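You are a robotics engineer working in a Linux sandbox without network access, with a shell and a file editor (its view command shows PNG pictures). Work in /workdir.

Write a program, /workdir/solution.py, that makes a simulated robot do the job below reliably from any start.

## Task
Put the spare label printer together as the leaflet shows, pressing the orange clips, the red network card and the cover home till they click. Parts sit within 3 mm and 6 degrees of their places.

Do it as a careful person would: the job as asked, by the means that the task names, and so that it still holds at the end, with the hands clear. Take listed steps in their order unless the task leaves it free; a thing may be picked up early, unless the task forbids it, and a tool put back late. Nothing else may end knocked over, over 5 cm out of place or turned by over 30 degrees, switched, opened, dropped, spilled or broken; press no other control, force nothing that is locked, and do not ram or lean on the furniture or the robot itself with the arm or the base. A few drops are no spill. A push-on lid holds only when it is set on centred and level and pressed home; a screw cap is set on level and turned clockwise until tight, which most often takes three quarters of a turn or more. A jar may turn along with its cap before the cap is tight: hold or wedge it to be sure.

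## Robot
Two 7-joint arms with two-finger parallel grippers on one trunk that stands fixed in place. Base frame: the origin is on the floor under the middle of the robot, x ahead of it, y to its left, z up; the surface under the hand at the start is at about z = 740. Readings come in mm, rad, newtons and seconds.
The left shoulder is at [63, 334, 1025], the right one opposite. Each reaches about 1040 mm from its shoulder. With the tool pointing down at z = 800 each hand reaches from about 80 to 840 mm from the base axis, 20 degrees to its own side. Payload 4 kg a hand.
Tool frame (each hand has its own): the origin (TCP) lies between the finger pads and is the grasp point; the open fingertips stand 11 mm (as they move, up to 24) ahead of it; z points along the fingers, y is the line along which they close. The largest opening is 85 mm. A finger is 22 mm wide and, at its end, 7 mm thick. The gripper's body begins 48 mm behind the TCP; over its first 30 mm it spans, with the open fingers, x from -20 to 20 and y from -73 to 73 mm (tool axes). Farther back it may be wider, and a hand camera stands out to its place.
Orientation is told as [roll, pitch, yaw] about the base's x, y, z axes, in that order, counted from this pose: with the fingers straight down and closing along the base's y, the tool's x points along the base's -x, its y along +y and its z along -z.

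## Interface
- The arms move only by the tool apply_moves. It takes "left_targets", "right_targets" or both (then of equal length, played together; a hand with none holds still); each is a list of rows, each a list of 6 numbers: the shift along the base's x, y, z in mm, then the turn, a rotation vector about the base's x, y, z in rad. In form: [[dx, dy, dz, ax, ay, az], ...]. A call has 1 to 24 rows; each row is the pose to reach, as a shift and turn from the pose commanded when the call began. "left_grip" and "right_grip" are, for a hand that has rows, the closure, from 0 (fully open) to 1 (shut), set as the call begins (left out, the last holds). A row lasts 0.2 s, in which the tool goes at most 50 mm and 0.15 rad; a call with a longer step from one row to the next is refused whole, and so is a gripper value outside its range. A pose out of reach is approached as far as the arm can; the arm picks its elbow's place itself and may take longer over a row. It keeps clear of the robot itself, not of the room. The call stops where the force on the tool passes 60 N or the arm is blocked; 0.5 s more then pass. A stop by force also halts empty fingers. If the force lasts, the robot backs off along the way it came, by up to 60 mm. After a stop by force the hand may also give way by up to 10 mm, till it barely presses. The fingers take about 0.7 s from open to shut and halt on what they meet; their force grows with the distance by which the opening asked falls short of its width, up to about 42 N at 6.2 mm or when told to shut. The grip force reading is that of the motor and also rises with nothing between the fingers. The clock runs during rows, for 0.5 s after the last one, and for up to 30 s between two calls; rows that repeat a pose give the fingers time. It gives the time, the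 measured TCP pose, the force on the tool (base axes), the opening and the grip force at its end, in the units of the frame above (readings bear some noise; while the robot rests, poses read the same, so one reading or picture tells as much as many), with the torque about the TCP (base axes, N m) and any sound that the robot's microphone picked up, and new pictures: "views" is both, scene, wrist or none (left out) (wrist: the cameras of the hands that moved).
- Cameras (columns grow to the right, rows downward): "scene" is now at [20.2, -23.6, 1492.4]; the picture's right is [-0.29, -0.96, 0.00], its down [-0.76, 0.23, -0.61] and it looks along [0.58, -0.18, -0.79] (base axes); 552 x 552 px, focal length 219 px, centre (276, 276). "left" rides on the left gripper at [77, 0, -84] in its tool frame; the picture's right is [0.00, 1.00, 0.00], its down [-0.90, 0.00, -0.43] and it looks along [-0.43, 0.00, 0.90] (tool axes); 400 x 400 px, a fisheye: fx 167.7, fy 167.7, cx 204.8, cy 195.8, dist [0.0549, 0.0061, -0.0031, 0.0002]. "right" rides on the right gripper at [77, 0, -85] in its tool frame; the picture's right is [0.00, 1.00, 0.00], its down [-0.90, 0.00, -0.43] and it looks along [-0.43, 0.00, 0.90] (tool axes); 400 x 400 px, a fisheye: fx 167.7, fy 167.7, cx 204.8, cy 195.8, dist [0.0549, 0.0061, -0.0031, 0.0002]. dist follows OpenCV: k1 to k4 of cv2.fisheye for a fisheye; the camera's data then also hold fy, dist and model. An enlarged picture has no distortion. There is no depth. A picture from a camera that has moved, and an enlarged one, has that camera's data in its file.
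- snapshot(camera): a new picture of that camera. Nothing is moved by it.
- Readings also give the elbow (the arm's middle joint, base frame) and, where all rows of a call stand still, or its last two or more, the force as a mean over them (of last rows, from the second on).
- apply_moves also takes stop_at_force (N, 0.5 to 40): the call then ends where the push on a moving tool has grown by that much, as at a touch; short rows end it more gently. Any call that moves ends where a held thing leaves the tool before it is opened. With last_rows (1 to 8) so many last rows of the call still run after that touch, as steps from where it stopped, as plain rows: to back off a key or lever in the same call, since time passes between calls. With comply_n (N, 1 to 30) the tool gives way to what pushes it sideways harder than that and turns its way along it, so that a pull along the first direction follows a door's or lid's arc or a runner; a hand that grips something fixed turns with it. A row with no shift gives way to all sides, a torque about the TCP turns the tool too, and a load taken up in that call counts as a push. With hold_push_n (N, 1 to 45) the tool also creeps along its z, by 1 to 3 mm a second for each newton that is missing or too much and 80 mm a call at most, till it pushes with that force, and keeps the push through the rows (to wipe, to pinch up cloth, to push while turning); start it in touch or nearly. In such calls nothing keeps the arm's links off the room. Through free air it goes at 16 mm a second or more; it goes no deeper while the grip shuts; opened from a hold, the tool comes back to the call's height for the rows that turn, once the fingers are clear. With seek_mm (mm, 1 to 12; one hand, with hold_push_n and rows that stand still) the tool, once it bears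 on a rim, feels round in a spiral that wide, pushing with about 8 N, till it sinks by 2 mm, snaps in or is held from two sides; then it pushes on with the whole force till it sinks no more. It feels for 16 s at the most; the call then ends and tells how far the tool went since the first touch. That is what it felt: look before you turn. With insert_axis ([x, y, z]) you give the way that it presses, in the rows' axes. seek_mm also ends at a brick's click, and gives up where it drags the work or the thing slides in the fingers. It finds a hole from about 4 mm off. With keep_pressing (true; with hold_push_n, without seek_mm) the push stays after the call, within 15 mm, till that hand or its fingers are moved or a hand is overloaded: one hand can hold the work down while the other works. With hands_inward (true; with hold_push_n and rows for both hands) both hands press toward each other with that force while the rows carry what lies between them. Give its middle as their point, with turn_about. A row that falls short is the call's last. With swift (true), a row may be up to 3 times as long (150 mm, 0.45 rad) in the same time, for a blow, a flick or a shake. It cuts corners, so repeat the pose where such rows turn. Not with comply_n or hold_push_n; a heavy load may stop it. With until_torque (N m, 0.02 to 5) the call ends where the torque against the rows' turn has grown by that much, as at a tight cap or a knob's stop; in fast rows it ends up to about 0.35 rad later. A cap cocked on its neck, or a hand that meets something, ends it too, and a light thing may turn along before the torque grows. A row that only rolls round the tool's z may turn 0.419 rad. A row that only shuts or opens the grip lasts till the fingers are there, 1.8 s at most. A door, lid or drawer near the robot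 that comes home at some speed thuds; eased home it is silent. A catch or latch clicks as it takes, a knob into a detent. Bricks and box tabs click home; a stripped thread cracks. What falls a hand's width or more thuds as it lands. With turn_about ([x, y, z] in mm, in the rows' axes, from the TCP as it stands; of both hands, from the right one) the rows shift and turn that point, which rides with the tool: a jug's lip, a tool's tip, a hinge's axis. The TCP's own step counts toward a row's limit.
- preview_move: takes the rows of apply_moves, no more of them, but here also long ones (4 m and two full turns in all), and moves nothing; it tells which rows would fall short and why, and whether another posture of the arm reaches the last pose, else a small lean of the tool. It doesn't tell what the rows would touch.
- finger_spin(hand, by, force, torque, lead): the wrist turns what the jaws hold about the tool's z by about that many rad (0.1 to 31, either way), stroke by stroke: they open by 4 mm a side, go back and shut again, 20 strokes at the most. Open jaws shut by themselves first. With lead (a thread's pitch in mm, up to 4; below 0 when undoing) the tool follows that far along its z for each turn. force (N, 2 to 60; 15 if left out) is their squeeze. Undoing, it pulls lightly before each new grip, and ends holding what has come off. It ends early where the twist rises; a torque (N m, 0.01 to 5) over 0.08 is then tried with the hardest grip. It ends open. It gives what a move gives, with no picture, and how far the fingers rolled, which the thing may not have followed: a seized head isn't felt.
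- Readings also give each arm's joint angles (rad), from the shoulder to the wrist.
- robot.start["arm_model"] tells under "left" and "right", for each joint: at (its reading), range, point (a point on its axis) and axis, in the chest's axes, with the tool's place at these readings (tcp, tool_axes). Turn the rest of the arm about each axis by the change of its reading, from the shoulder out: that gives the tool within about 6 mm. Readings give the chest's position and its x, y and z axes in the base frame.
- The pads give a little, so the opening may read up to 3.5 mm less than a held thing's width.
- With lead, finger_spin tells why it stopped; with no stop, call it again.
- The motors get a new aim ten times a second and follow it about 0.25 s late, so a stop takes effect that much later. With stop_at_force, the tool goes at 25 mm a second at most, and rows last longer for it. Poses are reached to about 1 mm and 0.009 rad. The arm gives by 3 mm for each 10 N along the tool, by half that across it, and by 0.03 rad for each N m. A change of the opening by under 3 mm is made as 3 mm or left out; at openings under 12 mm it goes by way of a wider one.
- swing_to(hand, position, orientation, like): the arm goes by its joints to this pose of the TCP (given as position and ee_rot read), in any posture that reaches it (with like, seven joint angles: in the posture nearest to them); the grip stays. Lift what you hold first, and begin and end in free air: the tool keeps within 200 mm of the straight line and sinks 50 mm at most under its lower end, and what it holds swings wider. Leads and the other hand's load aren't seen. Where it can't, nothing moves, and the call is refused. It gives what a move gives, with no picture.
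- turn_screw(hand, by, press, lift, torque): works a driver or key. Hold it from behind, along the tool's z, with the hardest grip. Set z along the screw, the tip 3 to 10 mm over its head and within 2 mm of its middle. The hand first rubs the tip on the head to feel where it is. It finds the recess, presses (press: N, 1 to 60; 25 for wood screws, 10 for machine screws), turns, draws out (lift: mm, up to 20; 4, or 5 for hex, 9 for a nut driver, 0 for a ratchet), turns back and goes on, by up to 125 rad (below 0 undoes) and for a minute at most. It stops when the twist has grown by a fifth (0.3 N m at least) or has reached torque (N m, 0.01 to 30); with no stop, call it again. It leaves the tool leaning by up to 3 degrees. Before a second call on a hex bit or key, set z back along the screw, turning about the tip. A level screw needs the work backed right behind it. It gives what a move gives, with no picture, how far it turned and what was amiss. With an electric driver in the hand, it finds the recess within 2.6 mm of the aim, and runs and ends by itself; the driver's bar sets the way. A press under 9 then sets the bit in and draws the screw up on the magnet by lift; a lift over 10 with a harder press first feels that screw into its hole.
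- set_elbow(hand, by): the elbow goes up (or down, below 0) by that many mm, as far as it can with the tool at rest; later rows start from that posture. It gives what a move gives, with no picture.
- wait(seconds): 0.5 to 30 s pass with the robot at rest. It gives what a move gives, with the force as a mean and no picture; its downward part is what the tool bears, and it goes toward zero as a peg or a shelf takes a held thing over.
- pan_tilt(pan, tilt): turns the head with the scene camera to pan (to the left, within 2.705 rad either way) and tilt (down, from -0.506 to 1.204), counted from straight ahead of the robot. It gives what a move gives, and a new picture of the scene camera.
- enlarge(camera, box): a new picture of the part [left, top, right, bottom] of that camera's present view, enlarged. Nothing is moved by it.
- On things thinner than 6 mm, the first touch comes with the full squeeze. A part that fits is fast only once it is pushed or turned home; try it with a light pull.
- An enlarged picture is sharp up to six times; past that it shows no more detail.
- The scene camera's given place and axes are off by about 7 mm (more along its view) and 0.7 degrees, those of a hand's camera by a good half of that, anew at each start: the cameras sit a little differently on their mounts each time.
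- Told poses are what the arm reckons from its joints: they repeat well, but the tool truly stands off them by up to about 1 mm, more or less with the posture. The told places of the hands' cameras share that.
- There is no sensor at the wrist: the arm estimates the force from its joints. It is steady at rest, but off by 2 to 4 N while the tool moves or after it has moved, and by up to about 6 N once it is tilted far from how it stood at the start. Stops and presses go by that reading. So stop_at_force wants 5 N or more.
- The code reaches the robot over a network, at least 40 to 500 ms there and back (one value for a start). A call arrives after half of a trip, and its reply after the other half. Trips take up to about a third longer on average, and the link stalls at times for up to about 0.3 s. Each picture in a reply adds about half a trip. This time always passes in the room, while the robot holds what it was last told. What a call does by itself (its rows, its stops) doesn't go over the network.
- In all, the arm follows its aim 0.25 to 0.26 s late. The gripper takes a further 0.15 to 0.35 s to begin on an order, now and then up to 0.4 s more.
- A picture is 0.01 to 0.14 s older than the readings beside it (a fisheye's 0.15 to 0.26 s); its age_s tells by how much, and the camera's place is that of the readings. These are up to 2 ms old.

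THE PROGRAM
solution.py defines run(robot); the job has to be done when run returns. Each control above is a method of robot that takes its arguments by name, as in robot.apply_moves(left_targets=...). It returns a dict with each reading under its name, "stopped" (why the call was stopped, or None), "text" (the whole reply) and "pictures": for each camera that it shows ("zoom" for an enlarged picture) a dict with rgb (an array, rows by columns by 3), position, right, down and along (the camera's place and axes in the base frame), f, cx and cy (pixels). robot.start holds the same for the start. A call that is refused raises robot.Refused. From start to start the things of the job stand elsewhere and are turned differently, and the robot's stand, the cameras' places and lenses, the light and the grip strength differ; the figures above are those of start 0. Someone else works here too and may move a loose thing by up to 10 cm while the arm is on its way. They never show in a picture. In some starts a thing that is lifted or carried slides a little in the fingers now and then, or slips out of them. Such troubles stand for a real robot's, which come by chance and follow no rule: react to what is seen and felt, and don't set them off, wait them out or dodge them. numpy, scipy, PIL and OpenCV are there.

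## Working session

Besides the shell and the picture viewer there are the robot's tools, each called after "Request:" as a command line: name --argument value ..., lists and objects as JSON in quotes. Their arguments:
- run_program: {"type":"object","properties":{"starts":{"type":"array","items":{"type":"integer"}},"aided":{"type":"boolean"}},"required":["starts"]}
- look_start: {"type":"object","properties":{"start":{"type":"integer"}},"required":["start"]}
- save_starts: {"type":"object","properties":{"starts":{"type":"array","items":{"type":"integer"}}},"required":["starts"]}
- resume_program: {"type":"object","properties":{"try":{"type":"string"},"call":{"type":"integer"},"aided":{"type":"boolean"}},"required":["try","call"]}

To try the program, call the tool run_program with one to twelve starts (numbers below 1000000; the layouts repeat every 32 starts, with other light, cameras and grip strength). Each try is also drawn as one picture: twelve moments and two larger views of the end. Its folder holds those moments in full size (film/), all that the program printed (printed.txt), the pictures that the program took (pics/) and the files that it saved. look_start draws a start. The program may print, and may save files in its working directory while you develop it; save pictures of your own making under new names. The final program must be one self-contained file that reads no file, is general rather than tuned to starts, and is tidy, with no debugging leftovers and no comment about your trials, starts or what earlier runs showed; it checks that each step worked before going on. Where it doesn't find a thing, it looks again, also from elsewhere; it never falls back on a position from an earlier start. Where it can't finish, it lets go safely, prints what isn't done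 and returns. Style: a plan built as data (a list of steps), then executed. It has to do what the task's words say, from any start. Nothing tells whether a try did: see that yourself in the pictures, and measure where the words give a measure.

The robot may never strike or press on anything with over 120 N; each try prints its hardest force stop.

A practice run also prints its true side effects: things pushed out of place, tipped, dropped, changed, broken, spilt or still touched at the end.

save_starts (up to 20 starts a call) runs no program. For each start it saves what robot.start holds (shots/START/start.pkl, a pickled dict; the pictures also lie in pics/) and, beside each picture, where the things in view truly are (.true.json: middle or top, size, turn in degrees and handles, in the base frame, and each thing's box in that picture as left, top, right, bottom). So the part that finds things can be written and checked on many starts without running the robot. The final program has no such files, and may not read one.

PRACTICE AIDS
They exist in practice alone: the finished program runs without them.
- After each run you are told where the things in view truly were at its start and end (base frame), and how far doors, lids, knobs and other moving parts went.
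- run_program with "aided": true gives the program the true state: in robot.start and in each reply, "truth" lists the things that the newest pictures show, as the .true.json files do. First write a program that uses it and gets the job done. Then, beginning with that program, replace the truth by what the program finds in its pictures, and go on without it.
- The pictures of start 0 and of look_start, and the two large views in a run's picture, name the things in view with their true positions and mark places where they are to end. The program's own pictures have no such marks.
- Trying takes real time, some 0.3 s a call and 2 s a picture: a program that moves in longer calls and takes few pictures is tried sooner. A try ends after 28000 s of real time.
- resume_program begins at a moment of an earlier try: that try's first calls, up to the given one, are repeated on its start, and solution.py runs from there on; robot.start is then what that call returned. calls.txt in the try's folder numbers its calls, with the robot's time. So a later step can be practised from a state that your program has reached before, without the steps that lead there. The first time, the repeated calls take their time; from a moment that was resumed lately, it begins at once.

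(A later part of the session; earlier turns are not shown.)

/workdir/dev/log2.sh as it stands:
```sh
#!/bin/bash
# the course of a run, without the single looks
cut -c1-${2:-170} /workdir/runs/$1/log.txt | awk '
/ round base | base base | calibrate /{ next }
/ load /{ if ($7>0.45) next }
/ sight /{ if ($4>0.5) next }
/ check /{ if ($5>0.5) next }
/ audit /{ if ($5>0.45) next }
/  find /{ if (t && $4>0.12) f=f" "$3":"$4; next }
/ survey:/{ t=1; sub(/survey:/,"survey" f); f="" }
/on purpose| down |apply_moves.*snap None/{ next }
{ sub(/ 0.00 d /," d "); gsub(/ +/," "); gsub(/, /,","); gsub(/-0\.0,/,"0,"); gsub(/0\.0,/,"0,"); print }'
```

```bash
cd /workdir; dev/log2.sh 028_start39 200 | tail -75; cat dev/drop.py
```

```text
 70 examine roll 0.58 d [0.2,0.2,-0.5] a [0.3,0.3,0.3]
 70 survey 2:0.55 [('roll',[677,-354,791],[0.64,0,0.77])] 14 22808
label roll via right 5.2 58.0 (76,68)
label roll direct right 1.5 52.0 (70,62)
 81 in roll d [0.6,0.2,0.2] a [0.1,0,-0.1]
left guide direct right 5.9 60.0 (78,65)
 DROP left guide 154 mm short
 ! apply_moves 2415.5 thud None
 86 examine guide 0.53 d [0.3,0.1,-0.0] a [0,0,-0.2]
 86 examine guide 0.63 d [0.1,0.2,-0.2] a [0.1,0,0.0]
 86 survey 0:0.56 1:0.72 1:0.56 [('guide',[598,-226,744],[-0.97,0,-0.23]),('guide',[313,-14,767],[0,0,1.0])] 14 22322
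left guide direct right 5.9 60.0 (78,65)
 93 in guide d [-0.5,-0.1,-0.5] a [-0.3,-0.1,0.1]
right guide via right 20.4 60.0 (78,70)
right guide via right 9.2 60.0 (78,70)
right guide direct right 5.9 60.0 (78,65)
 109 in guide d [0.6,0.2,0.3] a [0.1,0.1,-0.1]
network card via right 22.2 52.0 (70,62)
network card via right 8.5 36.0 (54,46)
network card direct right 2.1 36.0 (54,46)
 125 in card d [0.8,-0.2,4.7] a [-0.5,-0.6,0.4]
 125 pressed snap card d [0.7,-0.6,-1.3] a [-0.5,-0.3,0.5]
battery direct right 1.8 50.0 (68,60)
 DROP battery 62 mm short
 130 examine battery 0.33 d [-0.2,0.2,0.7] a [0.4,-0.4,-180.0]
 130 audit 0.39 guide 0.20 d [2.8,1.2,3.2] a [-3.5,0.7,0.3]
label roll: it has been knocked out of its place
 130 examine roll 0.24 d [1.1,-2.6,-14.1] a [0.2,-7.0,-3.6]
left guide: it has been knocked out of its place
 130 examine guide 0.24 d [-2.3,1.5,2.8] a [0.8,-126.9,126.9]
 130 examine guide 0.25 d [-3.5,0.7,-12.1] a [-178.9,0.4,-10.3]
 130 examine guide 0.24 d [-2.1,0.7,-4.6] a [-178.4,1.8,-11.9]
 130 examine guide 0.39 d [-5.3,8.7,-5.6] a [-79.2,4.7,12.6]
 130 survey 2:0.28 2:0.18 1:0.19 2:0.23 3:0.23 3:0.16 [('battery',[670,-403,797],[0.67,-0.19,0.71])] 13 22826
label roll: no roll is in view
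 131 examine roll 0.25 d [19.1,-13.7,31.1] a [-26.0,0.1,-177.9]
 131 examine guide 0.25 d [-2.7,13.2,2.6] a [-89.5,5.4,-7.3]
 131 examine guide 0.26 d [-0.2,-0.8,-15.0] a [1.7,-174.1,-1.4]
 131 examine guide 0.42 d [-5.6,8.4,-4.9] a [-80.9,5.8,11.8]
 131 survey 2:0.35 1:0.19 2:0.24 2:0.17 [('roll',[837,-411,846],[-0.09,0,1.0])] 14 28679
label roll direct right 4.6 58.0 (76,68)
 132 sight roll 0.42 d [0.3,-0.5,-0.0] a [-0.1,0,0.8]
 133 sight roll 0.32 d [0.3,0.8,-0.0] a [0.1,0,-1.4]
label roll: the roll is not where it was
 134 examine roll 0.49 d [0.1,0.5,-0.6] a [0,1.2,-0.3]
 134 examine guide 0.37 d [0.1,0.9,2.1] a [90,-0.6,0.6]
 134 survey 2:0.56 2:0.13 0:0.37 [('roll',[676,-348,792],[0.02,0,1.0])] 14 26840
label roll direct right 2.8 58.0 (70,68)
label roll: the roll met something on its way in
 140 examine roll 0.60 d [-0.1,-0.1,-0.0] a [0,0,0.2]
 140 examine battery 0.17 d [-1.2,0.2,-0.7] a [-0.1,-0.4,0.7]
 140 examine battery 0.19 d [16.1,8.1,7.2] a [-0.5,46.2,-0.2]
 140 examine battery 0.03 d [-24.5,-22.7,14.3] a [17.4,76.5,-12.7]
 140 audit 0.18 guide 0.17 d [1.8,-0.9,17.4] a [-1.8,0.2,0.1]
right guide: it has been knocked out of its place
 140 examine guide 0.14 d [-19.1,-0.8,-8.4] a [-2.7,-162.8,-0.2]
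 140 examine guide 0.14 d [-19.1,-0.8,-8.4] a [-2.7,-162.8,-0.2]
 140 examine guide 0.61 d [-0.2,-2.2,1.0] a [-3.2,-0.2,-0.5]
 140 survey 0:0.57 0:0.63 0:0.25 1:0.29 1:0.13 2:0.28 2:0.28 3:0.16 0:0.17 1:0.17 2:0.29 2:0.16 [('roll',[440,-549,769],[0,0,1.0])] 13 23154
label roll direct right 2.4 58.0 (76,68)
label roll: the printer is not where it was
 146 examine roll 0.57 d [-0.1,-0.1,-0.0] a [0,0,0.1]
 146 examine battery 0.30 d [-0.6,0.1,-0.2] a [0.6,-0.1,179.8]
 146 survey 0:0.62 1:0.16 2:0.59 [('roll',[380,20,769],[0,0,1.0])] 14 28636
label roll direct right 2.4 58.0 (76,68)
label roll: the roll met something on its way in
 152 examine roll 0.61 d [0.1,-0.2,-0.0] a [0,0,0.2]
 152 survey 0:0.56 [('roll',[441,-549,769],[0,0,1.0])] 14 26472
label roll direct right 2.4 58.0 (76,68)
label roll: the roll met something on its way in
 158 examine roll 0.72 d [0.1,0,0.0] a [0,0,-0.3]
 158 survey 0:0.60 [('roll',[379,20,769],[0,0,1.0])] 14 22768
label roll direct right 2.4 58.0 (76,68)
label roll: the roll met something on its way in
Not done: label roll,left guide,right guide,battery,cover


# development only: let go of each part once on its way to the printer
MAX_TROUBLES = 40
DROP_KINDS = None
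_dropped, _rng = set(), None
_insert0, _travel0 = Fitter.insert, Bench.travel
def _insert(self, step, move):
    global _rng
    arm = self.right
    _rng = _rng or np.random.default_rng(int(abs(self.bench.base.frame[0, 3]) * 1000) + DROP_SEED)
    if step.label not in _dropped and (DROP_KINDS is None or step.kind in DROP_KINDS):
        _dropped.add(step.label)
        if _rng.random() > DROP_CHANCE: return _insert0(self, step, move)
        thing = arm.load.thing
        end = shifted(move.goal, (CRUISE + 8 - lowest(thing.shape, move.goal)) * UP) @ inv(arm.load.place)
        way = arm.tool[:3, 3] - end[:3, 3]; way[2] = 0
        back = _rng.uniform(0, 110) if _rng.random() < 0.6 else _rng.uniform(110, max(np.linalg.norm(way), 130))
        spot = shifted(end, unit(way) * back + 6 * UP)
        spot[:3, :3] = rot(_rng.normal(0, 1, 3) * [0.1, 0.1, 0.25] * (0.4 if step.kind == 'cover' else 1)) @ spot[:3, :3]
        self.bench.travel(arm, spot)
        print(f'  DROP {step.label} {back:.0f} mm short')
        d = -unit(way) * 30
        arm.call('apply_moves', right_targets=[[*(d * k), 0, 0, 0] for k in (1, 1.5)], right_grip=float(np.clip(1 - (arm.opening + 10) / 85, 0, 1)))
        load, arm.load = arm.load, None
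        arm.set_fingers(0); arm.load = load
        raise Trouble('dropped on purpose')
    return _insert0(self, step, move)
Fitter.insert = _insert
DROP_SEED = 0
ATTEMPTS = 10
DROP_CHANCE = 0.55
```

Request:
run_program --starts '[35,36,42,43,44,45,46,47,69,70,71,72]' --aided true

```text
start 35: the simulator could not run this start; take another

start 36: the simulator could not run this start; take another

start 42: the simulator could not run this start; take another

start 43: the program ran to its end; ended at 1323 s after 750 calls; force stops 0; side effects: none; picture: runs/030_start43/film.png
truly, at the start (base frame, mm): spare printer base middle [601.0, -320.0, 767.0], turned -90.0 degrees; platen roller middle [529.0, -102.0, 757.0], turned 0.0 degrees; print head middle [683.0, -186.0, 759.0], turned 18.0 degrees; peel bar middle [440.0, 70.0, 754.0], turned -99.0 degrees; narrow label roll middle [705.0, -105.0, 777.0], turned 0.0 degrees; roll guide middle [629.0, 46.0, 767.0], turned -108.0 degrees; roll guide middle [770.0, 62.0, 767.0], turned -10.0 degrees; battery pack middle [495.0, -481.0, 768.0], turned -19.0 degrees; bearing clip middle [559.0, -445.0, 748.0], turned -42.0 degrees; bearing clip middle [410.0, -306.0, 748.0], turned -143.0 degrees; network card middle [504.0, 51.0, 746.0], turned 77.0 degrees; spare printer cover middle [652.0, -586.0, 771.0], turned 174.0 degrees; thumb nut middle [515.0, 178.0, 748.0], turned 90.0 degrees; thumb nut middle [573.0, 178.0, 748.0], turned 90.0 degrees; thumb nut middle [515.0, 238.0, 748.0], turned 90.0 degrees; parts board middle [630.0, -105.0, 746.0], turned -90.0 degrees
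truly, at the end (base frame, mm): spare printer base middle [601.0, -320.0, 767.0], turned -90.0 degrees; platen roller middle [547.0, -318.0, 772.0], turned 0.0 degrees; print head middle [564.0, -320.0, 791.0], turned -89.0 degrees; peel bar middle [509.0, -319.0, 766.0], turned 90.0 degrees; narrow label roll middle [651.0, -320.0, 792.0], turned 0.0 degrees; roll guide middle [652.0, -283.0, 779.0], turned 90.0 degrees; roll guide middle [652.0, -356.0, 779.0], turned -90.0 degrees; battery pack middle [652.0, -382.0, 780.0], turned 90.0 degrees; bearing clip middle [547.0, -366.0, 789.0], turned -89.0 degrees; bearing clip middle [547.0, -274.0, 789.0], turned -90.0 degrees; network card middle [651.0, -258.0, 778.0], turned 90.0 degrees; spare printer cover middle [614.0, -320.0, 816.0], turned 90.0 degrees; thumb nut middle [515.0, 238.0, 748.0], turned 90.0 degrees; guide rail middle [640.0, 355.0, 756.0], turned 0.0 degrees; thumb nut middle [573.0, 238.0, 748.0], turned 90.0 degrees; guide rail middle [640.0, 303.0, 756.0], turned 0.0 degrees
The printer is put together. [1072 s real, 365 in calls]

start 44: the program ran to its end; ended at 1309 s after 740 calls; force stops 0; side effects: none; picture: runs/030_start44/film.png
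truly, at the start (base frame, mm): spare printer base middle [514.0, -357.0, 767.0], turned -1.0 degrees; platen roller middle [529.0, -102.0, 757.0], turned 0.0 degrees; print head middle [607.0, -65.0, 759.0], turned -4.0 degrees; peel bar middle [383.0, -219.0, 754.0], turned 177.0 degrees; narrow label roll middle [705.0, -105.0, 777.0], turned 0.0 degrees; roll guide middle [692.0, -232.0, 767.0], turned 108.0 degrees; roll guide middle [405.0, 21.0, 767.0], turned -146.0 degrees; battery pack middle [387.0, -493.0, 768.0], turned -171.0 degrees; bearing clip middle [434.0, -580.0, 748.0], turned -122.0 degrees; bearing clip middle [718.0, -362.0, 748.0], turned -52.0 degrees; network card middle [683.0, 70.0, 746.0], turned -155.0 degrees; spare printer cover middle [617.0, -653.0, 771.0], turned -168.0 degrees; thumb nut middle [515.0, 178.0, 748.0], turned 90.0 degrees; parts board middle [630.0, -105.0, 746.0], turned -90.0 degrees; thumb nut middle [573.0, 178.0, 748.0], turned 90.0 degrees; thumb nut middle [515.0, 238.0, 748.0], turned 90.0 degrees
truly, at the end (base frame, mm): spare printer base middle [514.0, -357.0, 767.0], turned -1.0 degrees; platen roller middle [510.0, -411.0, 772.0], turned 89.0 degrees; print head middle [513.0, -394.0, 791.0], turned -1.0 degrees; peel bar middle [512.0, -449.0, 766.0], turned 179.0 degrees; narrow label roll middle [515.0, -307.0, 792.0], turned -91.0 degrees; roll guide middle [478.0, -307.0, 779.0], turned 179.0 degrees; roll guide middle [551.0, -308.0, 779.0], turned -1.0 degrees; battery pack middle [577.0, -309.0, 780.0], turned 179.0 degrees; bearing clip middle [467.0, -410.0, 789.0], turned 180.0 degrees; network card middle [453.0, -306.0, 778.0], turned -1.0 degrees; spare printer cover middle [514.0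, -345.0, 816.0], turned 179.0 degrees; thumb nut middle [515.0, 238.0, 748.0], turned 90.0 degrees; guide rail middle [640.0, 355.0, 756.0], turned 0.0 degrees; thumb nut middle [573.0, 238.0, 748.0], turned 90.0 degrees; guide rail middle [640.0, 303.0, 756.0], turned 0.0 degrees; thumb nut middle [515.0, 178.0, 748.0], turned 90.0 degrees
The printer is put together. [1058 s real, 357 in calls]

start 45: the program ran to its end; ended at 1792 s after 823 calls; force stops 0; side effects: none; picture: runs/030_start45/film.png
truly, at the start (base frame, mm): spare printer base middle [653.0, -484.0, 767.0], turned -75.0 degrees; platen roller middle [536.0, -196.0, 757.0], turned -2.0 degrees; print head middle [442.0, -325.0, 751.0], turned 14.0 degrees; peel bar middle [330.0, -282.0, 754.0], turned 167.0 degrees; narrow label roll middle [712.0, -203.0, 777.0], turned -2.0 degrees; roll guide middle [375.0, -147.0, 767.0], turned -167.0 degrees; roll guide middle [615.0, 30.0, 767.0], turned -110.0 degrees; battery pack middle [391.0, -536.0, 768.0], turned 121.0 degrees; bearing clip middle [310.0, -493.0, 748.0], turned 161.0 degrees; bearing clip middle [474.0, -532.0, 748.0], turned -163.0 degrees; network card middle [715.0, -328.0, 746.0], turned 103.0 degrees; spare printer cover middle [719.0, -755.0, 771.0], turned -6.0 degrees; thumb nut middle [515.0, 78.0, 748.0], turned 90.0 degrees; thumb nut middle [515.0, 138.0, 748.0], turned 90.0 degrees; thumb nut middle [573.0, 78.0, 748.0], turned 90.0 degrees; thumb nut middle [573.0, 138.0, 748.0], turned 90.0 degrees
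truly, at the end (base frame, mm): spare printer base middle [648.0, -485.0, 767.0], turned -75.0 degrees; platen roller middle [595.0, -496.0, 772.0], turned 15.0 degrees; print head middle [612.0, -495.0, 791.0], turned -75.0 degrees; peel bar middle [349.0, -9.0, 784.0], turned 36.0 degrees; narrow label roll middle [712.0, -203.0, 777.0], turned -2.0 degrees; roll guide middle [375.0, -147.0, 767.0], turned -167.0 degrees; roll guide middle [615.0, 30.0, 767.0], turned -110.0 degrees; battery pack middle [391.0, -536.0, 768.0], turned 121.0 degrees; bearing clip middle [607.0, -543.0, 789.0], turned 105.0 degrees; bearing clip middle [584.0, -454.0, 789.0], turned 105.0 degrees; network card middle [715.0, -328.0, 746.0], turned 103.0 degrees; spare printer cover middle [719.0, -755.0, 771.0], turned -6.0 degrees; parts board middle [637.0, -201.0, 746.0], turned -92.0 degrees; leaflet middle [908.0, -346.0, 873.0], turned -88.0 degrees; guide rail middle [640.0, 255.0, 756.0], turned 0.0 degrees; thumb nut middle [515.0, 138.0, 748.0], turned 90.0 degrees
right clip: the clip slipped out of the fingers
peel bar: the bar slipped out of the fingers
peel bar: the bar is not where it was
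peel bar: no bar is in view
peel bar: no bar is in view
(cut) [1304 s real, 460 in calls]

start 46: the simulator could not run this start; take another

start 47: the program ran to its end; ended at 2079 s after 1200 calls; force stops 0; side effects: none; picture: runs/030_start47/film.png
truly, at the start (base frame, mm): spare printer base middle [668.0, -303.0, 767.0], turned -99.0 degrees; platen roller middle [609.0, -81.0, 757.0], turned -2.0 degrees; print head middle [892.0, -23.0, 751.0], turned -5.0 degrees; peel bar middle [440.0, 96.0, 754.0], turned 136.0 degrees; narrow label roll middle [785.0, -88.0, 777.0], turned -1.0 degrees; roll guide middle [811.0, 45.0, 767.0], turned -63.0 degrees; roll guide middle [519.0, -20.0, 767.0], turned -145.0 degrees; battery pack middle [587.0, -514.0, 768.0], turned 163.0 degrees; bearing clip middle [559.0, -647.0, 748.0], turned -41.0 degrees; bearing clip middle [479.0, -510.0, 748.0], turned -9.0 degrees; network card middle [735.0, 134.0, 746.0], turned 133.0 degrees; spare printer cover middle [737.0, -549.0, 771.0], turned -170.0 degrees; thumb nut middle [615.0, 178.0, 748.0], turned 90.0 degrees; thumb nut middle [615.0, 238.0, 748.0], turned 90.0 degrees
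truly, at the end (base frame, mm): spare printer base middle [668.0, -303.0, 767.0], turned -99.0 degrees; platen roller middle [615.0, -292.0, 772.0], turned -9.0 degrees; print head middle [632.0, -297.0, 791.0], turned -99.0 degrees; peel bar middle [578.0, -289.0, 766.0], turned -100.0 degrees; narrow label roll middle [718.0, -310.0, 792.0], turned 171.0 degrees; roll guide middle [712.0, -348.0, 779.0], turned -99.0 degrees; roll guide middle [724.0, -275.0, 779.0], turned 80.0 degrees; battery pack middle [708.0, -372.0, 780.0], turned 81.0 degrees; bearing clip middle [608.0, -340.0, 789.0], turned 81.0 degrees; bearing clip middle [622.0, -249.0, 789.0], turned -99.0 degrees; network card middle [728.0, -250.0, 778.0], turned 81.0 degrees; spare printer cover middle [681.0, -305.0, 816.0], turned 81.0 degrees; thumb nut middle [615.0, 238.0, 748.0], turned 90.0 degrees; glue remover spray middle [0.0, -650.0, 1012.0], turned 160.0 degrees; thumb nut middle [615.0, 178.0, 748.0], turned 90.0 degrees; thumb nut middle [673.0, 238.0, 748.0], turned 90.0 degrees
label roll: the roll slipped out of the fingers
cover: the cover slipped out of the fingers
cover: the cover is not where it was
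cover: the cover slipped out of the fingers
The printer is put together.
(cut) [1330 s real, 575 in calls]

start 69: the simulator could not run this start; take another

start 70: the program did not end by itself; ended at 84 s after 64 calls; force stops 0; side effects: none; picture: runs/030_start70/film.png
truly, at the start (base frame, mm): spare printer base middle [608.0, -343.0, 767.0], turned -161.0 degrees; platen roller middle [529.0, -102.0, 757.0], turned 0.0 degrees; print head middle [597.0, -65.0, 759.0], turned 108.0 degrees; peel bar middle [562.0, 49.0, 754.0], turned -125.0 degrees; narrow label roll middle [705.0, -105.0, 777.0], turned 0.0 degrees; roll guide middle [641.0, 103.0, 767.0], turned -174.0 degrees; roll guide middle [800.0, -67.0, 767.0], turned 48.0 degrees; battery pack middle [472.0, -525.0, 768.0], turned 15.0 degrees; bearing clip middle [533.0, -593.0, 748.0], turned 138.0 degrees; bearing clip middle [405.0, -321.0, 748.0], turned 53.0 degrees; network card middle [794.0, 23.0, 746.0], turned -160.0 degrees; spare printer cover middle [687.0, -608.0, 771.0], turned 3.0 degrees; parts board middle [630.0, -105.0, 746.0], turned -90.0 degrees; thumb nut middle [515.0, 178.0, 748.0], turned 90.0 degrees; thumb nut middle [573.0, 178.0, 748.0], turned 90.0 degrees; thumb nut middle [515.0, 238.0, 748.0], turned 90.0 degrees
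truly, at the end (base frame, mm): spare printer base middle [608.0, -343.0, 767.0], turned -161.0 degrees; platen roller middle [529.0, -102.0, 757.0], turned 0.0 degrees; print head middle [597.0, -65.0, 759.0], turned 108.0 degrees; peel bar middle [562.0, 49.0, 754.0], turned -125.0 degrees; narrow label roll middle [705.0, -105.0, 777.0], turned 0.0 degrees; roll guide middle [641.0, 103.0, 767.0], turned -174.0 degrees; roll guide middle [800.0, -67.0, 767.0], turned 48.0 degrees; battery pack middle [472.0, -525.0, 768.0], turned 15.0 degrees; bearing clip middle [533.0, -593.0, 748.0], turned 138.0 degrees; bearing clip middle [405.0, -321.0, 748.0], turned 53.0 degrees; network card middle [794.0, 23.0, 746.0], turned -160.0 degrees; spare printer cover middle [687.0, -608.0, 771.0], turned 3.0 degrees; thumb nut middle [515.0, 178.0, 748.0], turned 90.0 degrees; thumb nut middle [573.0, 178.0, 748.0], turned 90.0 degrees; thumb nut middle [515.0, 238.0, 748.0], turned 90.0 degrees; thumb nut middle [573.0, 238.0, 748.0], turned 90.0 degrees

start 71: the program did not end by itself; ended at 102 s after 64 calls; force stops 0; side effects: none; picture: runs/030_start71/film.png
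truly, at the start (base frame, mm): spare printer base middle [627.0, -355.0, 767.0], turned -89.0 degrees; platen roller middle [536.0, -48.0, 757.0], turned -5.0 degrees; print head middle [370.0, -327.0, 751.0], turned 9.0 degrees; peel bar middle [664.0, 86.0, 754.0], turned -49.0 degrees; narrow label roll middle [711.0, -65.0, 777.0], turned -5.0 degrees; roll guide middle [313.0, -15.0, 767.0], turned 120.0 degrees; roll guide middle [478.0, 92.0, 767.0], turned 154.0 degrees; battery pack middle [420.0, -546.0, 768.0], turned -8.0 degrees; bearing clip middle [427.0, -193.0, 748.0], turned 159.0 degrees; bearing clip middle [465.0, -432.0, 748.0], turned 159.0 degrees; network card middle [827.0, 70.0, 746.0], turned 118.0 degrees; spare printer cover middle [659.0, -675.0, 771.0], turned -161.0 degrees; thumb nut middle [515.0, 178.0, 748.0], turned 90.0 degrees; thumb nut middle [573.0, 178.0, 748.0], turned 90.0 degrees; parts board middle [636.0, -59.0, 746.0], turned -95.0 degrees; thumb nut middle [515.0, 238.0, 748.0], turned 90.0 degrees
truly, at the end (base frame, mm): spare printer base middle [627.0, -355.0, 767.0], turned -89.0 degrees; platen roller middle [536.0, -48.0, 757.0], turned -5.0 degrees; print head middle [370.0, -327.0, 751.0], turned 9.0 degrees; peel bar middle [664.0, 86.0, 754.0], turned -49.0 degrees; narrow label roll middle [711.0, -65.0, 777.0], turned -5.0 degrees; roll guide middle [313.0, -15.0, 767.0], turned 120.0 degrees; roll guide middle [478.0, 92.0, 767.0], turned 154.0 degrees; battery pack middle [420.0, -546.0, 768.0], turned -8.0 degrees; bearing clip middle [427.0, -193.0, 748.0], turned 159.0 degrees; bearing clip middle [465.0, -432.0, 748.0], turned 159.0 degrees; network card middle [827.0, 70.0, 746.0], turned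 118.0 degrees; spare printer cover middle [659.0, -675.0, 771.0], turned -161.0 degrees; thumb nut middle [515.0, 178.0, 748.0], turned 90.0 degrees; thumb nut middle [573.0, 178.0, 748.0], turned 90.0 degrees; thumb nut middle [515.0, 238.0, 748.0], turned 90.0 degrees; thumb nut middle [573.0, 238.0, 748.0], turned 90.0 degrees

start 72: the program ran to its end; ended at 1663 s after 737 calls; force stops 0; side effects: none; picture: runs/030_start72/film.png
truly, at the start (base frame, mm): spare printer base middle [659.0, -316.0, 767.0], turned -3.0 degrees; platen roller middle [552.0, -95.0, 757.0], turned -4.0 degrees; print head middle [685.0, -14.0, 757.0], turned -99.0 degrees; peel bar middle [462.0, -139.0, 754.0], turned 124.0 degrees; narrow label roll middle [727.0, -109.0, 777.0], turned -4.0 degrees; roll guide middle [294.0, -36.0, 767.0], turned 174.0 degrees; roll guide middle [494.0, 43.0, 767.0], turned -163.0 degrees; battery pack middle [462.0, -315.0, 768.0], turned -12.0 degrees; bearing clip middle [522.0, -436.0, 748.0], turned 144.0 degrees; bearing clip middle [534.0, -343.0, 748.0], turned 173.0 degrees; network card middle [713.0, 111.0, 746.0], turned 26.0 degrees; spare printer cover middle [532.0, -697.0, 771.0], turned 113.0 degrees; thumb nut middle [515.0, 178.0, 748.0], turned 90.0 degrees; thumb nut middle [573.0, 178.0, 748.0], turned 90.0 degrees; thumb nut middle [515.0, 238.0, 748.0], turned 90.0 degrees; thumb nut middle [573.0, 238.0, 748.0], turned 90.0 degrees
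truly, at the end (base frame, mm): spare printer base middle [659.0, -316.0, 767.0], turned -3.0 degrees; platen roller middle [654.0, -370.0, 772.0], turned 87.0 degrees; print head middle [657.0, -353.0, 791.0], turned -3.0 degrees; peel bar middle [654.0, -407.0, 766.0], turned -3.0 degrees; narrow label roll middle [662.0, -266.0, 792.0], turned -93.0 degrees; roll guide middle [698.0, -268.0, 779.0], turned -3.0 degrees; roll guide middle [625.0, -264.0, 779.0], turned 177.0 degrees; battery pack middle [724.0, -270.0, 780.0], turned -3.0 degrees; bearing clip middle [702.0, -372.0, 789.0], turned -3.0 degrees; bearing clip middle [611.0, -367.0, 789.0], turned 177.0 degrees; network card middle [600.0, -263.0, 778.0], turned -2.0 degrees; spare printer cover middle [660.0, -303.0, 816.0], turned 177.0 degrees; thumb nut middle [515.0, 238.0, 748.0], turned 90.0 degrees; guide rail middle [640.0, 355.0, 756.0], turned 0.0 degrees; thumb nut middle [573.0, 238.0, 748.0], turned 90.0 degrees; guide rail middle [640.0, 303.0, 756.0], turned 0.0 degrees
The printer is put together. [1248 s real, 561 in calls]
```

```bash
cd /workdir; free -m; cat /sys/fs/cgroup/memory.events /sys/fs/cgroup/memory.max /sys/fs/cgroup/memory.peak 2>/dev/null; dmesg 2>/dev/null | tail -3; cat runs/030_start70/printed.txt | tail -5; ls runs/030_start70; df -h /workdir | tail -1; du -sh runs; dev/log2.sh 030_start45 220
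```

```text
               total        used        free      shared  buff/cache   available
Mem:            3984         390        3465          13         371        3593
Swap:              0           0           0
calls.txt
film
film.png
log.txt
pics
printed.txt
solution.py
/dev/vda        252G  5.7G   76G   7% /
4.2G	runs
 1 examine clip 0.47 d [0,2.4,-0.0] a [0,0,2.2]
 1 examine battery 0.51 d [-0.1,0,-0.0] a [0,0,-0.2]
 1 survey [] 14 36112
platen roller direct right 3.9 16.0 (34,26)
 8 in roller d [-0.2,0.1,-0.4] a [0.4,-0.1,-0.0]
left clip direct right 2.4 29.0 (47,39)
 16 in clip d [0.2,0.1,5.0] a [-0.1,-0.4,0.0]
 20 in clip d [0,0.2,4.5] a [-0.2,0,0.2]
 ! apply_moves 498.8 None stopped in row 12 (right hand): it sank and bears again,or is held from two sides; the commanded pose is now the measured one
 20 seek clip d [1.3,-4.5,0.8] a [0.4,0.5,0.9]
 20 pressed snap clip d [1.4,-3.9,-0.4] a [0.6,0.1,0.9]
right clip direct right 3.1 20.0 (38,30)
 ! apply_moves 581.9 None stopped in row 15 (right hand): the held thing left the tool; the commanded pose is now the measured one
right clip: the clip slipped out of the fingers
 25 examine clip 0.52 d [0,-0.3,0.0] a [0,0,0.9]
 25 survey 0:0.48 [('clip',[479,-536,748],[0,0,1.0])] 14 31819
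right clip direct right 2.3 20.0 (38,30)
 32 in clip d [-0.3,-0.1,3.1] a [-0.1,0.2,0.1]
 36 in clip d [-0.5,0.1,3.1] a [-0.3,0.1,0.3]
 ! apply_moves 856.1 None stopped in row 12 (right hand): it sank and bears again,or is held from two sides; the commanded pose is now the measured one
 36 seek clip d [2.6,4.0,-0.2] a [-0.6,0.7,0.2]
 36 pressed snap clip d [2.3,3.6,-1.5] a [-0.8,0.8,0.3]
print head direct right 2.7 16.0 (34,26)
 44 in head d [0.5,0,1.0] a [0.1,0.2,-0.2]
peel bar direct right 4.4 10.0 (28,20)
 ! apply_moves 1041.6 None stopped in row 3 (right hand): the held thing left the tool; the commanded pose is now the measured one
peel bar: the bar slipped out of the fingers
 48 examine bar 0.05 d [2.2,-1.8,-2.3] a [-172.8,5.0,-0.2]
 48 examine bar 0.52 d [4.1,-1.8,-9.2] a [0.1,-126.1,128.0]
 48 survey 0:0.16 0:0.14 [('bar',[336,-278,745],[0.01,-1.0,0.01])] 14 34368
peel bar via right 23.8 28.0 (46,38)
peel bar via right 6.6 10.0 (28,20)
 53 sight bar 0.34 d [0,-0.8,-0.4] a [-0.6,0,-0.0]
peel bar: the bar is not where it was
 54 examine bar 0.04 d [13.7,-19.0,-44.3] a [18.3,-52.0,-140.5]
 54 survey 0:0.15 1:0.21 1:0.20 3:0.17 [] 13 34520
peel bar: no bar is in view
 55 examine bar 0.16 d [17.3,29.6,4.1] a [-48.5,71.7,-97.2]
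 55 survey 0:0.16 1:0.17 2:0.16 [] 13 36191
peel bar: no bar is in view
```

```bash
cd /workdir; cat src/c3_sight.py
```

```text
# ---------------------------------------------------------------------------
# Colours, and finding things by them
# ---------------------------------------------------------------------------
# Measured against the bench top: hue (degrees), saturation and brightness, then the spreads of
# saturation, of the colour across its hue, and of brightness
COLOURS = {"bench": (-159, 0.27, -0.1, 0.04, 0.025, 0.3), "wood": (-52, 0.37, 0.0, 0.055, 0.035, 0.35),
           "orange": (-52, 0.9, -0.3, 0.25, 0.09, 0.45), "red": (-4, 0.85, -0.4, 0.28, 0.08, 0.4),
           "blue": (138, 0.78, -0.6, 0.18, 0.08, 0.4), "yellow": (-77, 0.85, -0.4, 0.25, 0.15, 0.4),
           "green": (-151, 0.75, -0.4, 0.22, 0.09, 0.4), "teal": (169, 0.54, -0.8, 0.11, 0.05, 0.35),
           "dark": (170, 0.1, -1.15, 0.13, 0.08, 0.33), "slate": (127, 0.1, -0.6, 0.045, 0.04, 0.3),
           "pale": (-52, 0.01, 0.2, 0.07, 0.06, 0.45)}
DARKS, GREYS = ("dark", "slate"), ("pale", "dark", "slate")
SEEN_AS = {"dark": DARKS, "grey": GREYS, "steel": GREYS, "paper": ("pale", "slate"),
           "sheet": (*GREYS, "teal"), "pane": (*DARKS, "teal"), "bore": (*GREYS, "wood"),
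           "pine": ("green",), "skirt": ("orange",), "hand": tuple(COLOURS)}
SURE, LIKELY, POSSIBLE = 0.42, 0.25, 0.12
NEUTRAL = np.array([0.25, 0.1])
AREA_LOW, AREA_HIGH, CELL = np.array([200, -1000]), np.array([1100, 300]), 3.0


def looks(colour):
    return SEEN_AS.get(colour, (colour,))


def chroma(logs):
    return logs[..., [0, 2]] - logs[..., 1:2]


def bench_colour(views):
    """The commonest colour (as logarithms) that the views show."""
    logs = np.vstack([view.logs[::6, ::6].reshape(-1, 3) for view in views])
    counts, *edges = np.histogram2d(*chroma(logs).T, bins=60, range=[(-0.75, 0.45), (-0.6, 0.6)])
    greenish = np.where(edges[0][1:, None] < -0.12, cv2.GaussianBlur(counts, (0, 0), 1.0), 0)
    peak = np.unravel_index(greenish.argmax(), counts.shape)
    near = np.linalg.norm(chroma(logs) - [edges[0][peak[0]] + 0.01, edges[1][peak[1]] + 0.01], axis=1) < 0.06
    return np.median(logs[near], axis=0)


def colour_shares(logs):
    """For each colour, the chance that each pixel has it; the logarithms are counted from the bench's."""
    flat, level = chroma(logs) - NEUTRAL.astype(np.float32), logs.mean(2)
    odds = {}
    for name, (hue, saturation, brightness, *spreads) in COLOURS.items():
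        along, across = (flat @ rot_z(hue)[:2, :2].astype(np.float32)).transpose(2, 0, 1)
        misses = (along - saturation, across, level - brightness)
        odds[name] = (1 + sum((m / s) ** 2 for m, s in zip(misses, spreads)) / 8) ** -5.5 / float(np.prod(spreads))
    total = sum(odds.values())
    return {name: (value / total).astype(np.float16) for name, value in odds.items()}


class Patches:
    """A sample of the surface of a shape as one view shows it, with the colours to be expected."""

    def __init__(self, view, shape, frame, screens=(), count=200):
        eye = carry(inv(frame), view.eye)
        chosen = np.flatnonzero((unit(eye - shape.skin) * shape.skin_normals).sum(1) > 0.15)
        share = min(1.0, count / max(len(chosen), 1))
        chosen = np.random.default_rng(0).permutation(chosen)[:count]
        chosen = chosen[~shape.hides(eye, shape.skin[chosen], 0.02)]
        self.view, self.points, self.colours = view, carry(frame, shape.skin[chosen]), shape.skin_colours[chosen]
        self.areas = shape.skin_normals[chosen] @ frame[:3, :3].T * shape.skin_areas[chosen, None] / share
        self.open = ~view.screened(self.points, screens)

    def agreement(self, shifts):
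        """For each shift of the shape, as solid angles: what shows its own colour, what is in view, the whole."""
        points = self.points + shifts[:, None]
        rays, pixels = self.view.eye - points, self.view.project(points)
        whole = (rays * self.areas).sum(2) / (rays ** 2).sum(2) ** 1.5
        seen = whole * self.open * self.view.shows(pixels)
        good = np.zeros(len(shifts))
        for colour in np.unique(self.colours):
            mine = self.colours == colour
            good += (sample(self.view.coloured(looks(colour)), pixels[:, mine]) * seen[:, mine]).sum(1)
        return good, seen.sum(1), whole.sum(1)


def coverage(views, shape, frame, screens):
    """Over all the views: how much of the shape shows its own colours, how much is in view, and the whole."""
    return np.sum([Patches(v, shape, frame, screens, 500).agreement(np.zeros((1, 3))) for v in views], 0)[:, 0]


def likeness(views, shape, frame, screens, least):
    """The share of the shape's surface that shows its own colours; less if under the least share is in view."""
    good, seen, whole = coverage(views, shape, frame, screens)
    return float(good / max(seen, least * whole / len(views), 1e-9))


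def apartness(views, shape, frame, screens):
    """The share of the rim round the shape that shows bare bench or board, where no known thing is."""
    bare, count = 40.0, 50.0
    for view in views:
        reach = int(5 * view.focal / np.linalg.norm(view.eye - carry(frame, shape.middle))) + 3
        own = [(shape, frame)]
        rim = silhouettes(view, own, reach) & ~silhouettes(view, [*own, *view.screens, *screens], 3)
        bare, count = bare + view.coloured(("bench", "wood"))[rim].sum(), count + rim.sum()
    return float(bare / count)


def lattice(reach, first=X, second=Y, count=7):
    ticks = np.linspace(-reach, reach, count)
    return (ticks[:, None, None] * first + ticks[None, :, None] * second).reshape(-1, 3)


def best_shift(views, shape, frame, shifts, screens=()):
    """The shift with which the shape best covers its colours, as (merit, pose)."""
    good, seen, _ = np.sum([Patches(v, shape, frame, screens).agreement(shifts) for v in views], axis=0)
    merit = good - (1 + (shape.radius / 150) ** 2) * (seen - good)
    return merit.max(), shifted(frame, shifts[merit.argmax()])


def screens_of(things):
    """The things that may hide another, as (shape, pose) pairs."""
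    return [(thing.shape, thing.frame) for thing in things if thing.kind.name != "board"]


def silhouettes(view, screens, margin=2, colours=COLOURS):
    """Which pixels the (shape, pose) pairs cover with parts that may look like these colours."""
    mask = np.zeros(view.rgb.shape[:2], np.uint8)
    for shape, frame in screens:
        for prism in shape.prisms:
            local = carry(inv(view.frame) @ frame, prism.corners)
            if local[:, 2].max() > 10 and set(looks(prism.colour)) & set(colours):
                pixels = np.clip(view.pixels(local), -2e4, 2e4).round().astype(np.int32)
                cv2.fillConvexPoly(mask, cv2.convexHull(pixels), 1)
    return cv2.dilate(mask, np.ones((2 * margin + 1,) * 2, np.uint8)) > 0


def from_above(view, image, level):
    """An image of the view, laid out on the bench's grid at this height."""
    cells = np.array([[0, CELL, AREA_LOW[0]], [CELL, 0, AREA_LOW[1]], [0, 0, level], [0, 0, 1]])
    lens = np.array([[view.focal, 0, view.centre[0]], [0, view.focal, view.centre[1]], [0, 0, 1]])
    size = ((AREA_HIGH - AREA_LOW) / CELL).astype(int)[::-1]
    return cv2.warpPerspective(image, lens @ inv(view.frame)[:3] @ cells, tuple(size),
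                               flags=cv2.INTER_LINEAR | cv2.WARP_INVERSE_MAP)


def bench_extent(views):
    """The cells of the grid that lie on the bench top."""
    green = np.max([from_above(view, view.coloured(("bench",)), BENCH) for view in views], axis=0) > 0.7
    cells = cv2.findNonZero(cv2.erode(green.astype(np.uint8), np.ones((7, 7), np.uint8)))
    return cv2.fillConvexPoly(np.zeros(green.shape, np.uint8), cv2.convexHull(cells), 1) > 0


def lies_within(area, point):
    cell = ((point[:2] - AREA_LOW) // CELL).astype(int)
    return bool(np.all((cell >= 0) & (cell < area.shape)) and area[tuple(cell)])


def seeds(kind, views, known, area, storeys):
    """Points over the area where the kind's colours show apart from the known things, likeliest first.

    Each storey is a list of heights that are judged together.
    """
    if not views:
        return []
    extent = np.sort(kind.shape.high - kind.shape.low)
    layers = []
    for view in views:
        open_pixels = (~silhouettes(view, view.screens + screens_of(known), 2, kind.marks)).astype(np.float32)
        layers.append(cv2.blur(np.dstack([view.coloured(kind.marks) * open_pixels, open_pixels]), (3, 3)))
    area = area & (AREA_LOW[0] + CELL * np.arange(len(area))[:, None] > 650 * (kind.name == "leaflet"))

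    def warmth(height):
        votes = sum(from_above(view, layer, BENCH + height) for view, layer in zip(views, layers))
        return cv2.GaussianBlur((area * votes[..., 0] / (votes[..., 1] + 0.3)) ** 2, (0, 0), extent[1] / 4 / CELL)

    heat = np.dstack([sum(map(warmth, heights)) for heights in storeys])
    span = int(extent[2] / CELL) | 1
    peaks = np.argwhere((heat == ndimage.maximum_filter(heat, (span, span, 7))) & (heat > 0.02))
    return [np.r_[AREA_LOW + CELL * peak[:2], BENCH + storeys[peak[2]][0]]
            for peak in sorted(peaks, key=lambda p: -heat[tuple(p)])]


def best_views(views, shape, place, screens, count):
    """The views that show most of what may stand at a place."""
    points = place + lattice(0.6 * shape.radius, count=5)
    shown = np.array([(v.shows(v.project(points)) & ~v.screened(points, screens)).mean() for v in views])
    merit = shown / np.sqrt([np.linalg.norm(v.eye - place) for v in views])
    return [views[i] for i in np.argsort(-merit)[:count] if shown[i] > 0.4 * shown.max()]


def neighbours(things, place, reach):
    return [t for t in things if np.linalg.norm((t.middle - place)[:2]) < t.shape.radius + reach]


def support_level(place, known):
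    """The height of what a thing at this place stands on."""
    for thing in known:
        top = {"board": 7.0, "base": FLOOR}.get(thing.kind.name)
        if top and np.all(np.abs(carry(inv(thing.frame), np.r_[place[:2], BENCH])[:2]) < thing.shape.high[:2]):
            return BENCH + top
    return BENCH


def guesses(kind, views, place, level, rests, screens):
    """The poses about a place that best cover the kind's colours."""
    shape, found = kind.shape, []
    for up in rests:
        turn = upright(up)
        twofold = any(np.allclose(turn @ same @ turn.T, rot_z(180), atol=0.01) for same in kind.turns)
        yaws = range(-120, -59, 10) if kind.name == "leaflet" else range(0, 180 if twofold else 360, 15)
        ring = [best_shift(views, shape, resting(shape, rot_z(yaw) @ turn, place, level),
                           lattice(0.5 * shape.radius), screens) for yaw in yaws]
        found += [here for i, here in enumerate(ring) if here[0] >= max(ring[i - 1][0], ring[(i + 1) % len(ring)][0])]
    for _, frame in sorted(found, key=lambda item: -item[0])[:2 + len(rests)]:
        for step in (6.0, 2.0, 0.7)[:2 + (shape.radius > 100)]:
            turned = [nudged(frame, carry(frame, shape.middle), np.r_[0, 0, 0, 0, 0, k * step]) for k in (-1, 0, 1)]
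            _, frame = best_of(best_shift(views, shape, f, lattice(step / 36 * shape.radius), screens) for f in turned)
        yield frame


def judge(views, shape, frame, freedom, widths, screens, least=0.6, leeway=0.0, **how):
    """Fit a pose to the edges; gives a score (0 to 1) for edges and colours together, and the pose.

    The leeway is the share of the score that is kept where a sheen washes out all colour.
    """
    frame, support = fit(views, shape, frame, freedom, widths, screens, **how)
    return support * (leeway + (1 - leeway) * likeness(views, shape, frame, screens, least)), frame


def best_of(fits):
    return max(fits, key=lambda item: item[0])


def lying(level):
    """The freedom of a thing that rests at this level; ribs and walls may raise it, the bench top doesn't."""
    return ON_BENCH + np.r_[0, 0, 0.6 * (level > BENCH), 0, 0, 0]


def laid_flat(kind, frame, level):
    """The nearest pose in which the thing rests at the level."""
    ups = [turn @ up for up in kind.rests for turn in kind.turns]
    turn = upright(frame[:3, :3] @ max(ups, key=lambda up: frame[2, :3] @ up)) @ frame[:3, :3]
    return resting(kind.shape, turn, carry(frame, kind.shape.middle), level)


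def squared(kind, frame):
    """The pose of a round part with the spin about its axis taken out."""
    if kind.name in ("roller", "roll") and abs(frame[2, 0]) < 0.9:
        return frame @ pose(rotation=upright(unit(frame[2, :3] * [0, 1, 1])).T)
    return frame


def distinct(kind, found):
    """The finds, the best first, without those that lie in a better one."""
    kept = []
    for score, frame in sorted(found, key=lambda item: -item[0]):
        if all(misfit(kind, frame, other)[0] > 15 for _, other in kept):
            kept.append((score, frame))
    return kept


def plausibility(kind, frame, known):
    """Less than 1 for a pose that reaches into other things, or that nothing holds up."""
    above = lowest(kind.shape, frame) - BENCH
    apart = kind.shape.distance(carry(inv(frame), cloud_of(neighbours(known, frame[:3, 3], 150)))).min(initial=99)
    at_rest = above < 3 and gap(frame, laid_flat(kind, frame, BENCH))[1] < 12
    return 1.0 if not kind.grips or (min(above, apart) > -3 and (at_rest or apart < 4)) else 0.55


def likeliest(kind, fits, views, known, screens):
    """The best of the fits, once it is weighed how each stands among the other things."""
    least = 0.5 * best_of(fits)[0]
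    return best_of((score * apartness(views, kind.shape, frame, screens) * plausibility(kind, frame, known),
                    squared(kind, frame)) for score, frame in fits if score >= least)


def search(kind, views, known, area, rests, wanted=1):
    """What looks like the kind at rest, as (score, pose), the best first."""
    found = []
    heights = [height for height in (6, 18, 34) if height < np.max(kind.shape.high - kind.shape.low)]
    for *place, _ in seeds(kind, views, known, area, [heights])[:10]:
        if sum(score > SURE for score, _ in found) >= wanted:
            break
        level = support_level(place, known)
        middle = np.r_[place, level + 10]
        screens = screens_of(neighbours(known, middle, kind.shape.radius + 70))
        chosen = best_views(views, kind.shape, middle, screens, 4 if kind.grips else 8)
        if chosen:
            look = functools.partial(judge, chosen, kind.shape, freedom=lying(level), screens=screens, leeway=0.2)
            widths = (*(w for w in (16.0, 12.0, 8.0, 4.0) if w < kind.shape.radius / 15), *MEDIUM)
            fits = [look(frame, widths=widths) for frame in guesses(kind, chosen, place, level, rests, screens)]
            if kind.grips and best_of(fits)[0] > 0.18:
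                fits += [look(laid_flat(kind, other, level), widths=widths)
                         for other in look_alikes(kind, best_of(fits)[1]) for widths in (COARSE, MEDIUM)]
            found = distinct(kind, found + [likeliest(kind, fits, chosen, known, screens)])
    return found


def changes(view, earlier):
    """The view with its colours faded wherever it looks as in an earlier one from the same place."""
    pixels = np.indices(view.rgb.shape[:2]).T.swapaxes(0, 1)[..., ::-1]
    before = sample(earlier.logs, earlier.project(view.ground(pixels, BENCH + 30)))
    around = np.ones((3, 3), np.uint8)
    excess = np.maximum(view.logs - cv2.dilate(before, around), cv2.erode(before, around) - view.logs).max(2)
    faded = copy.copy(view)
    faded.weight, faded.sums = np.clip(cv2.GaussianBlur(excess, (0, 0), 1.0) / 0.12, 0.1, 1), {}
    return faded


@functools.lru_cache(maxsize=None)
def attitudes(name):
    """Turns about 25 degrees apart that leave no way of lying untried."""
    same = KINDS[name].turns + [rot_x(spin) for spin in range(0, 360, 15) if name == "roller"]
    kept, taken = [], np.zeros((0, 9))
    for turn in Rotation.random(4000, random_state=0).as_matrix():
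        if np.all(taken @ turn.ravel() < 1 + 2 * np.cos(np.radians(25))):
            kept.append(turn)
            taken = np.vstack([taken, (turn @ same).reshape(-1, 9)])
    return kept


def block(reach, count):
    return np.array(list(itertools.product(np.linspace(-reach, reach, count), repeat=3)))


@functools.lru_cache(maxsize=None)
def mix_ups(name):
    """The turns, none of them a symmetry, after which a part fills about the same box."""
    kind = KINDS[name]
    extent, kept = kind.shape.high - kind.shape.low, [np.eye(3)]
    same = kind.turns + [rot_x(spin) for spin in (90, 180, 270) if name == "roller"]
    for turn in Rotation.create_group("O").as_matrix():
        if np.abs(np.abs(turn) @ extent - extent).max() < 7 and not any(
                np.allclose(turn, other @ alike, atol=0.01) for other in kept for alike in same):
            kept.append(turn)
    return kept


def look_alikes(kind, frame):
    """The pose, and the poses that it may be mistaken for."""
    return [frame @ pose(kind.shape.middle - turn @ kind.shape.middle, turn) for turn in mix_ups(kind.name)]


def tumbled_guesses(kind, views, place, screens):
    """The poses about a place, any way up, that best cover the kind's colours."""
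    shape = kind.shape
    tried = [best_shift(views, shape, pose(place - turn @ shape.middle, turn), block(0.35 * shape.radius, 5))
             for turn in attitudes(kind.name)]
    for _, frame in sorted(tried, key=lambda item: -item[0])[:10]:
        for step in (12, 8, 5, 3):
            turned = [nudged(frame, carry(frame, shape.middle), np.r_[0, 0, 0, step * axis])
                      for axis in (0 * X, X, -X, Y, -Y, Z, -Z)]
            _, frame = best_of(best_shift(views, shape, f, block(step / 80 * shape.radius, 3), screens) for f in turned)
        yield frame


def search_tumbled(kind, views, clues, known, places):
    """What looks like the kind lying any way up at the places, as (score, pose); the clues are views to guess by."""
    found = []
    for place in places:
        screens = screens_of(neighbours(known, place, kind.shape.radius + 70))
        chosen, telling = (best_views(some, kind.shape, place, screens, 4) for some in (views, clues))
        if chosen and telling:
            look = functools.partial(judge, chosen, kind.shape, freedom=ANY_WAY, screens=screens, leeway=0.2)
            fits = [look(frame, widths=COARSE) for frame in tumbled_guesses(kind, telling, place, screens)]
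            fits += [look(other, widths=widths)
                     for other in look_alikes(kind, best_of(fits)[1]) for widths in (COARSE, MEDIUM)]
            score, frame = likeliest(kind, fits, chosen, known, screens)
            found.append((0.9 * score, frame))
            if score > SURE:
                break
    return found


def reconsider(kind, views, frame, known):
    """How a find most likely lies, judged by views taken close round it, as (score, pose)."""
    middle = carry(frame, kind.shape.middle)
    screens, level = screens_of(neighbours(known, middle, kind.shape.radius + 70)), support_level(middle, known)
    look = functools.partial(judge, views, kind.shape, screens=screens, leeway=0.2)
    tries = list(itertools.product(look_alikes(kind, frame), (COARSE, MEDIUM)))
    flat = [look(laid_flat(kind, other, level), lying(level), widths) for other, widths in tries]
    free = [look(other, ANY_WAY, widths) for other, widths in tries]
    found = [likeliest(kind, flat + [(0.9 * score, other) for score, other in free], views, known, screens)]
    if found[0][0] < SURE:
        found += search_tumbled(kind, views, views, known, [middle])
    return best_of(found)


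def side_wall(area):
    """Points of a wall along the right end of the bench."""
    edge = AREA_LOW[1] + CELL * np.flatnonzero(area.any(0))[0] - 30
    return np.array([(x, edge, z) for x in range(0, 1100, 20) for z in range(int(BENCH), 1300, 20)])


def clutter_in(views, known, area):
    """Points that no view shows to be free, where some view shows what is none of the known things."""
    points = []
    layers = []
    for view in views:
        bare = view.coloured(("bench",)) > 0.5
        strange = ~bare & ~silhouettes(view, view.screens + [(t.shape, t.frame) for t in known], 6)
        layers.append(np.dstack([bare, strange]).astype(np.float32))
    for height in range(3, 40, 6):
        bare, strange = np.max([from_above(v, layer, BENCH + height) for v, layer in zip(views, layers)], 0).T > 0.7
        taken = cv2.morphologyEx((strange & ~bare & area.T).astype(np.uint8), cv2.MORPH_OPEN, np.ones((3, 3)))
        cells = np.argwhere(taken.T)
        points.append(np.c_[AREA_LOW + CELL * cells, np.full(len(cells), BENCH + height)])
    return np.vstack(points)
```

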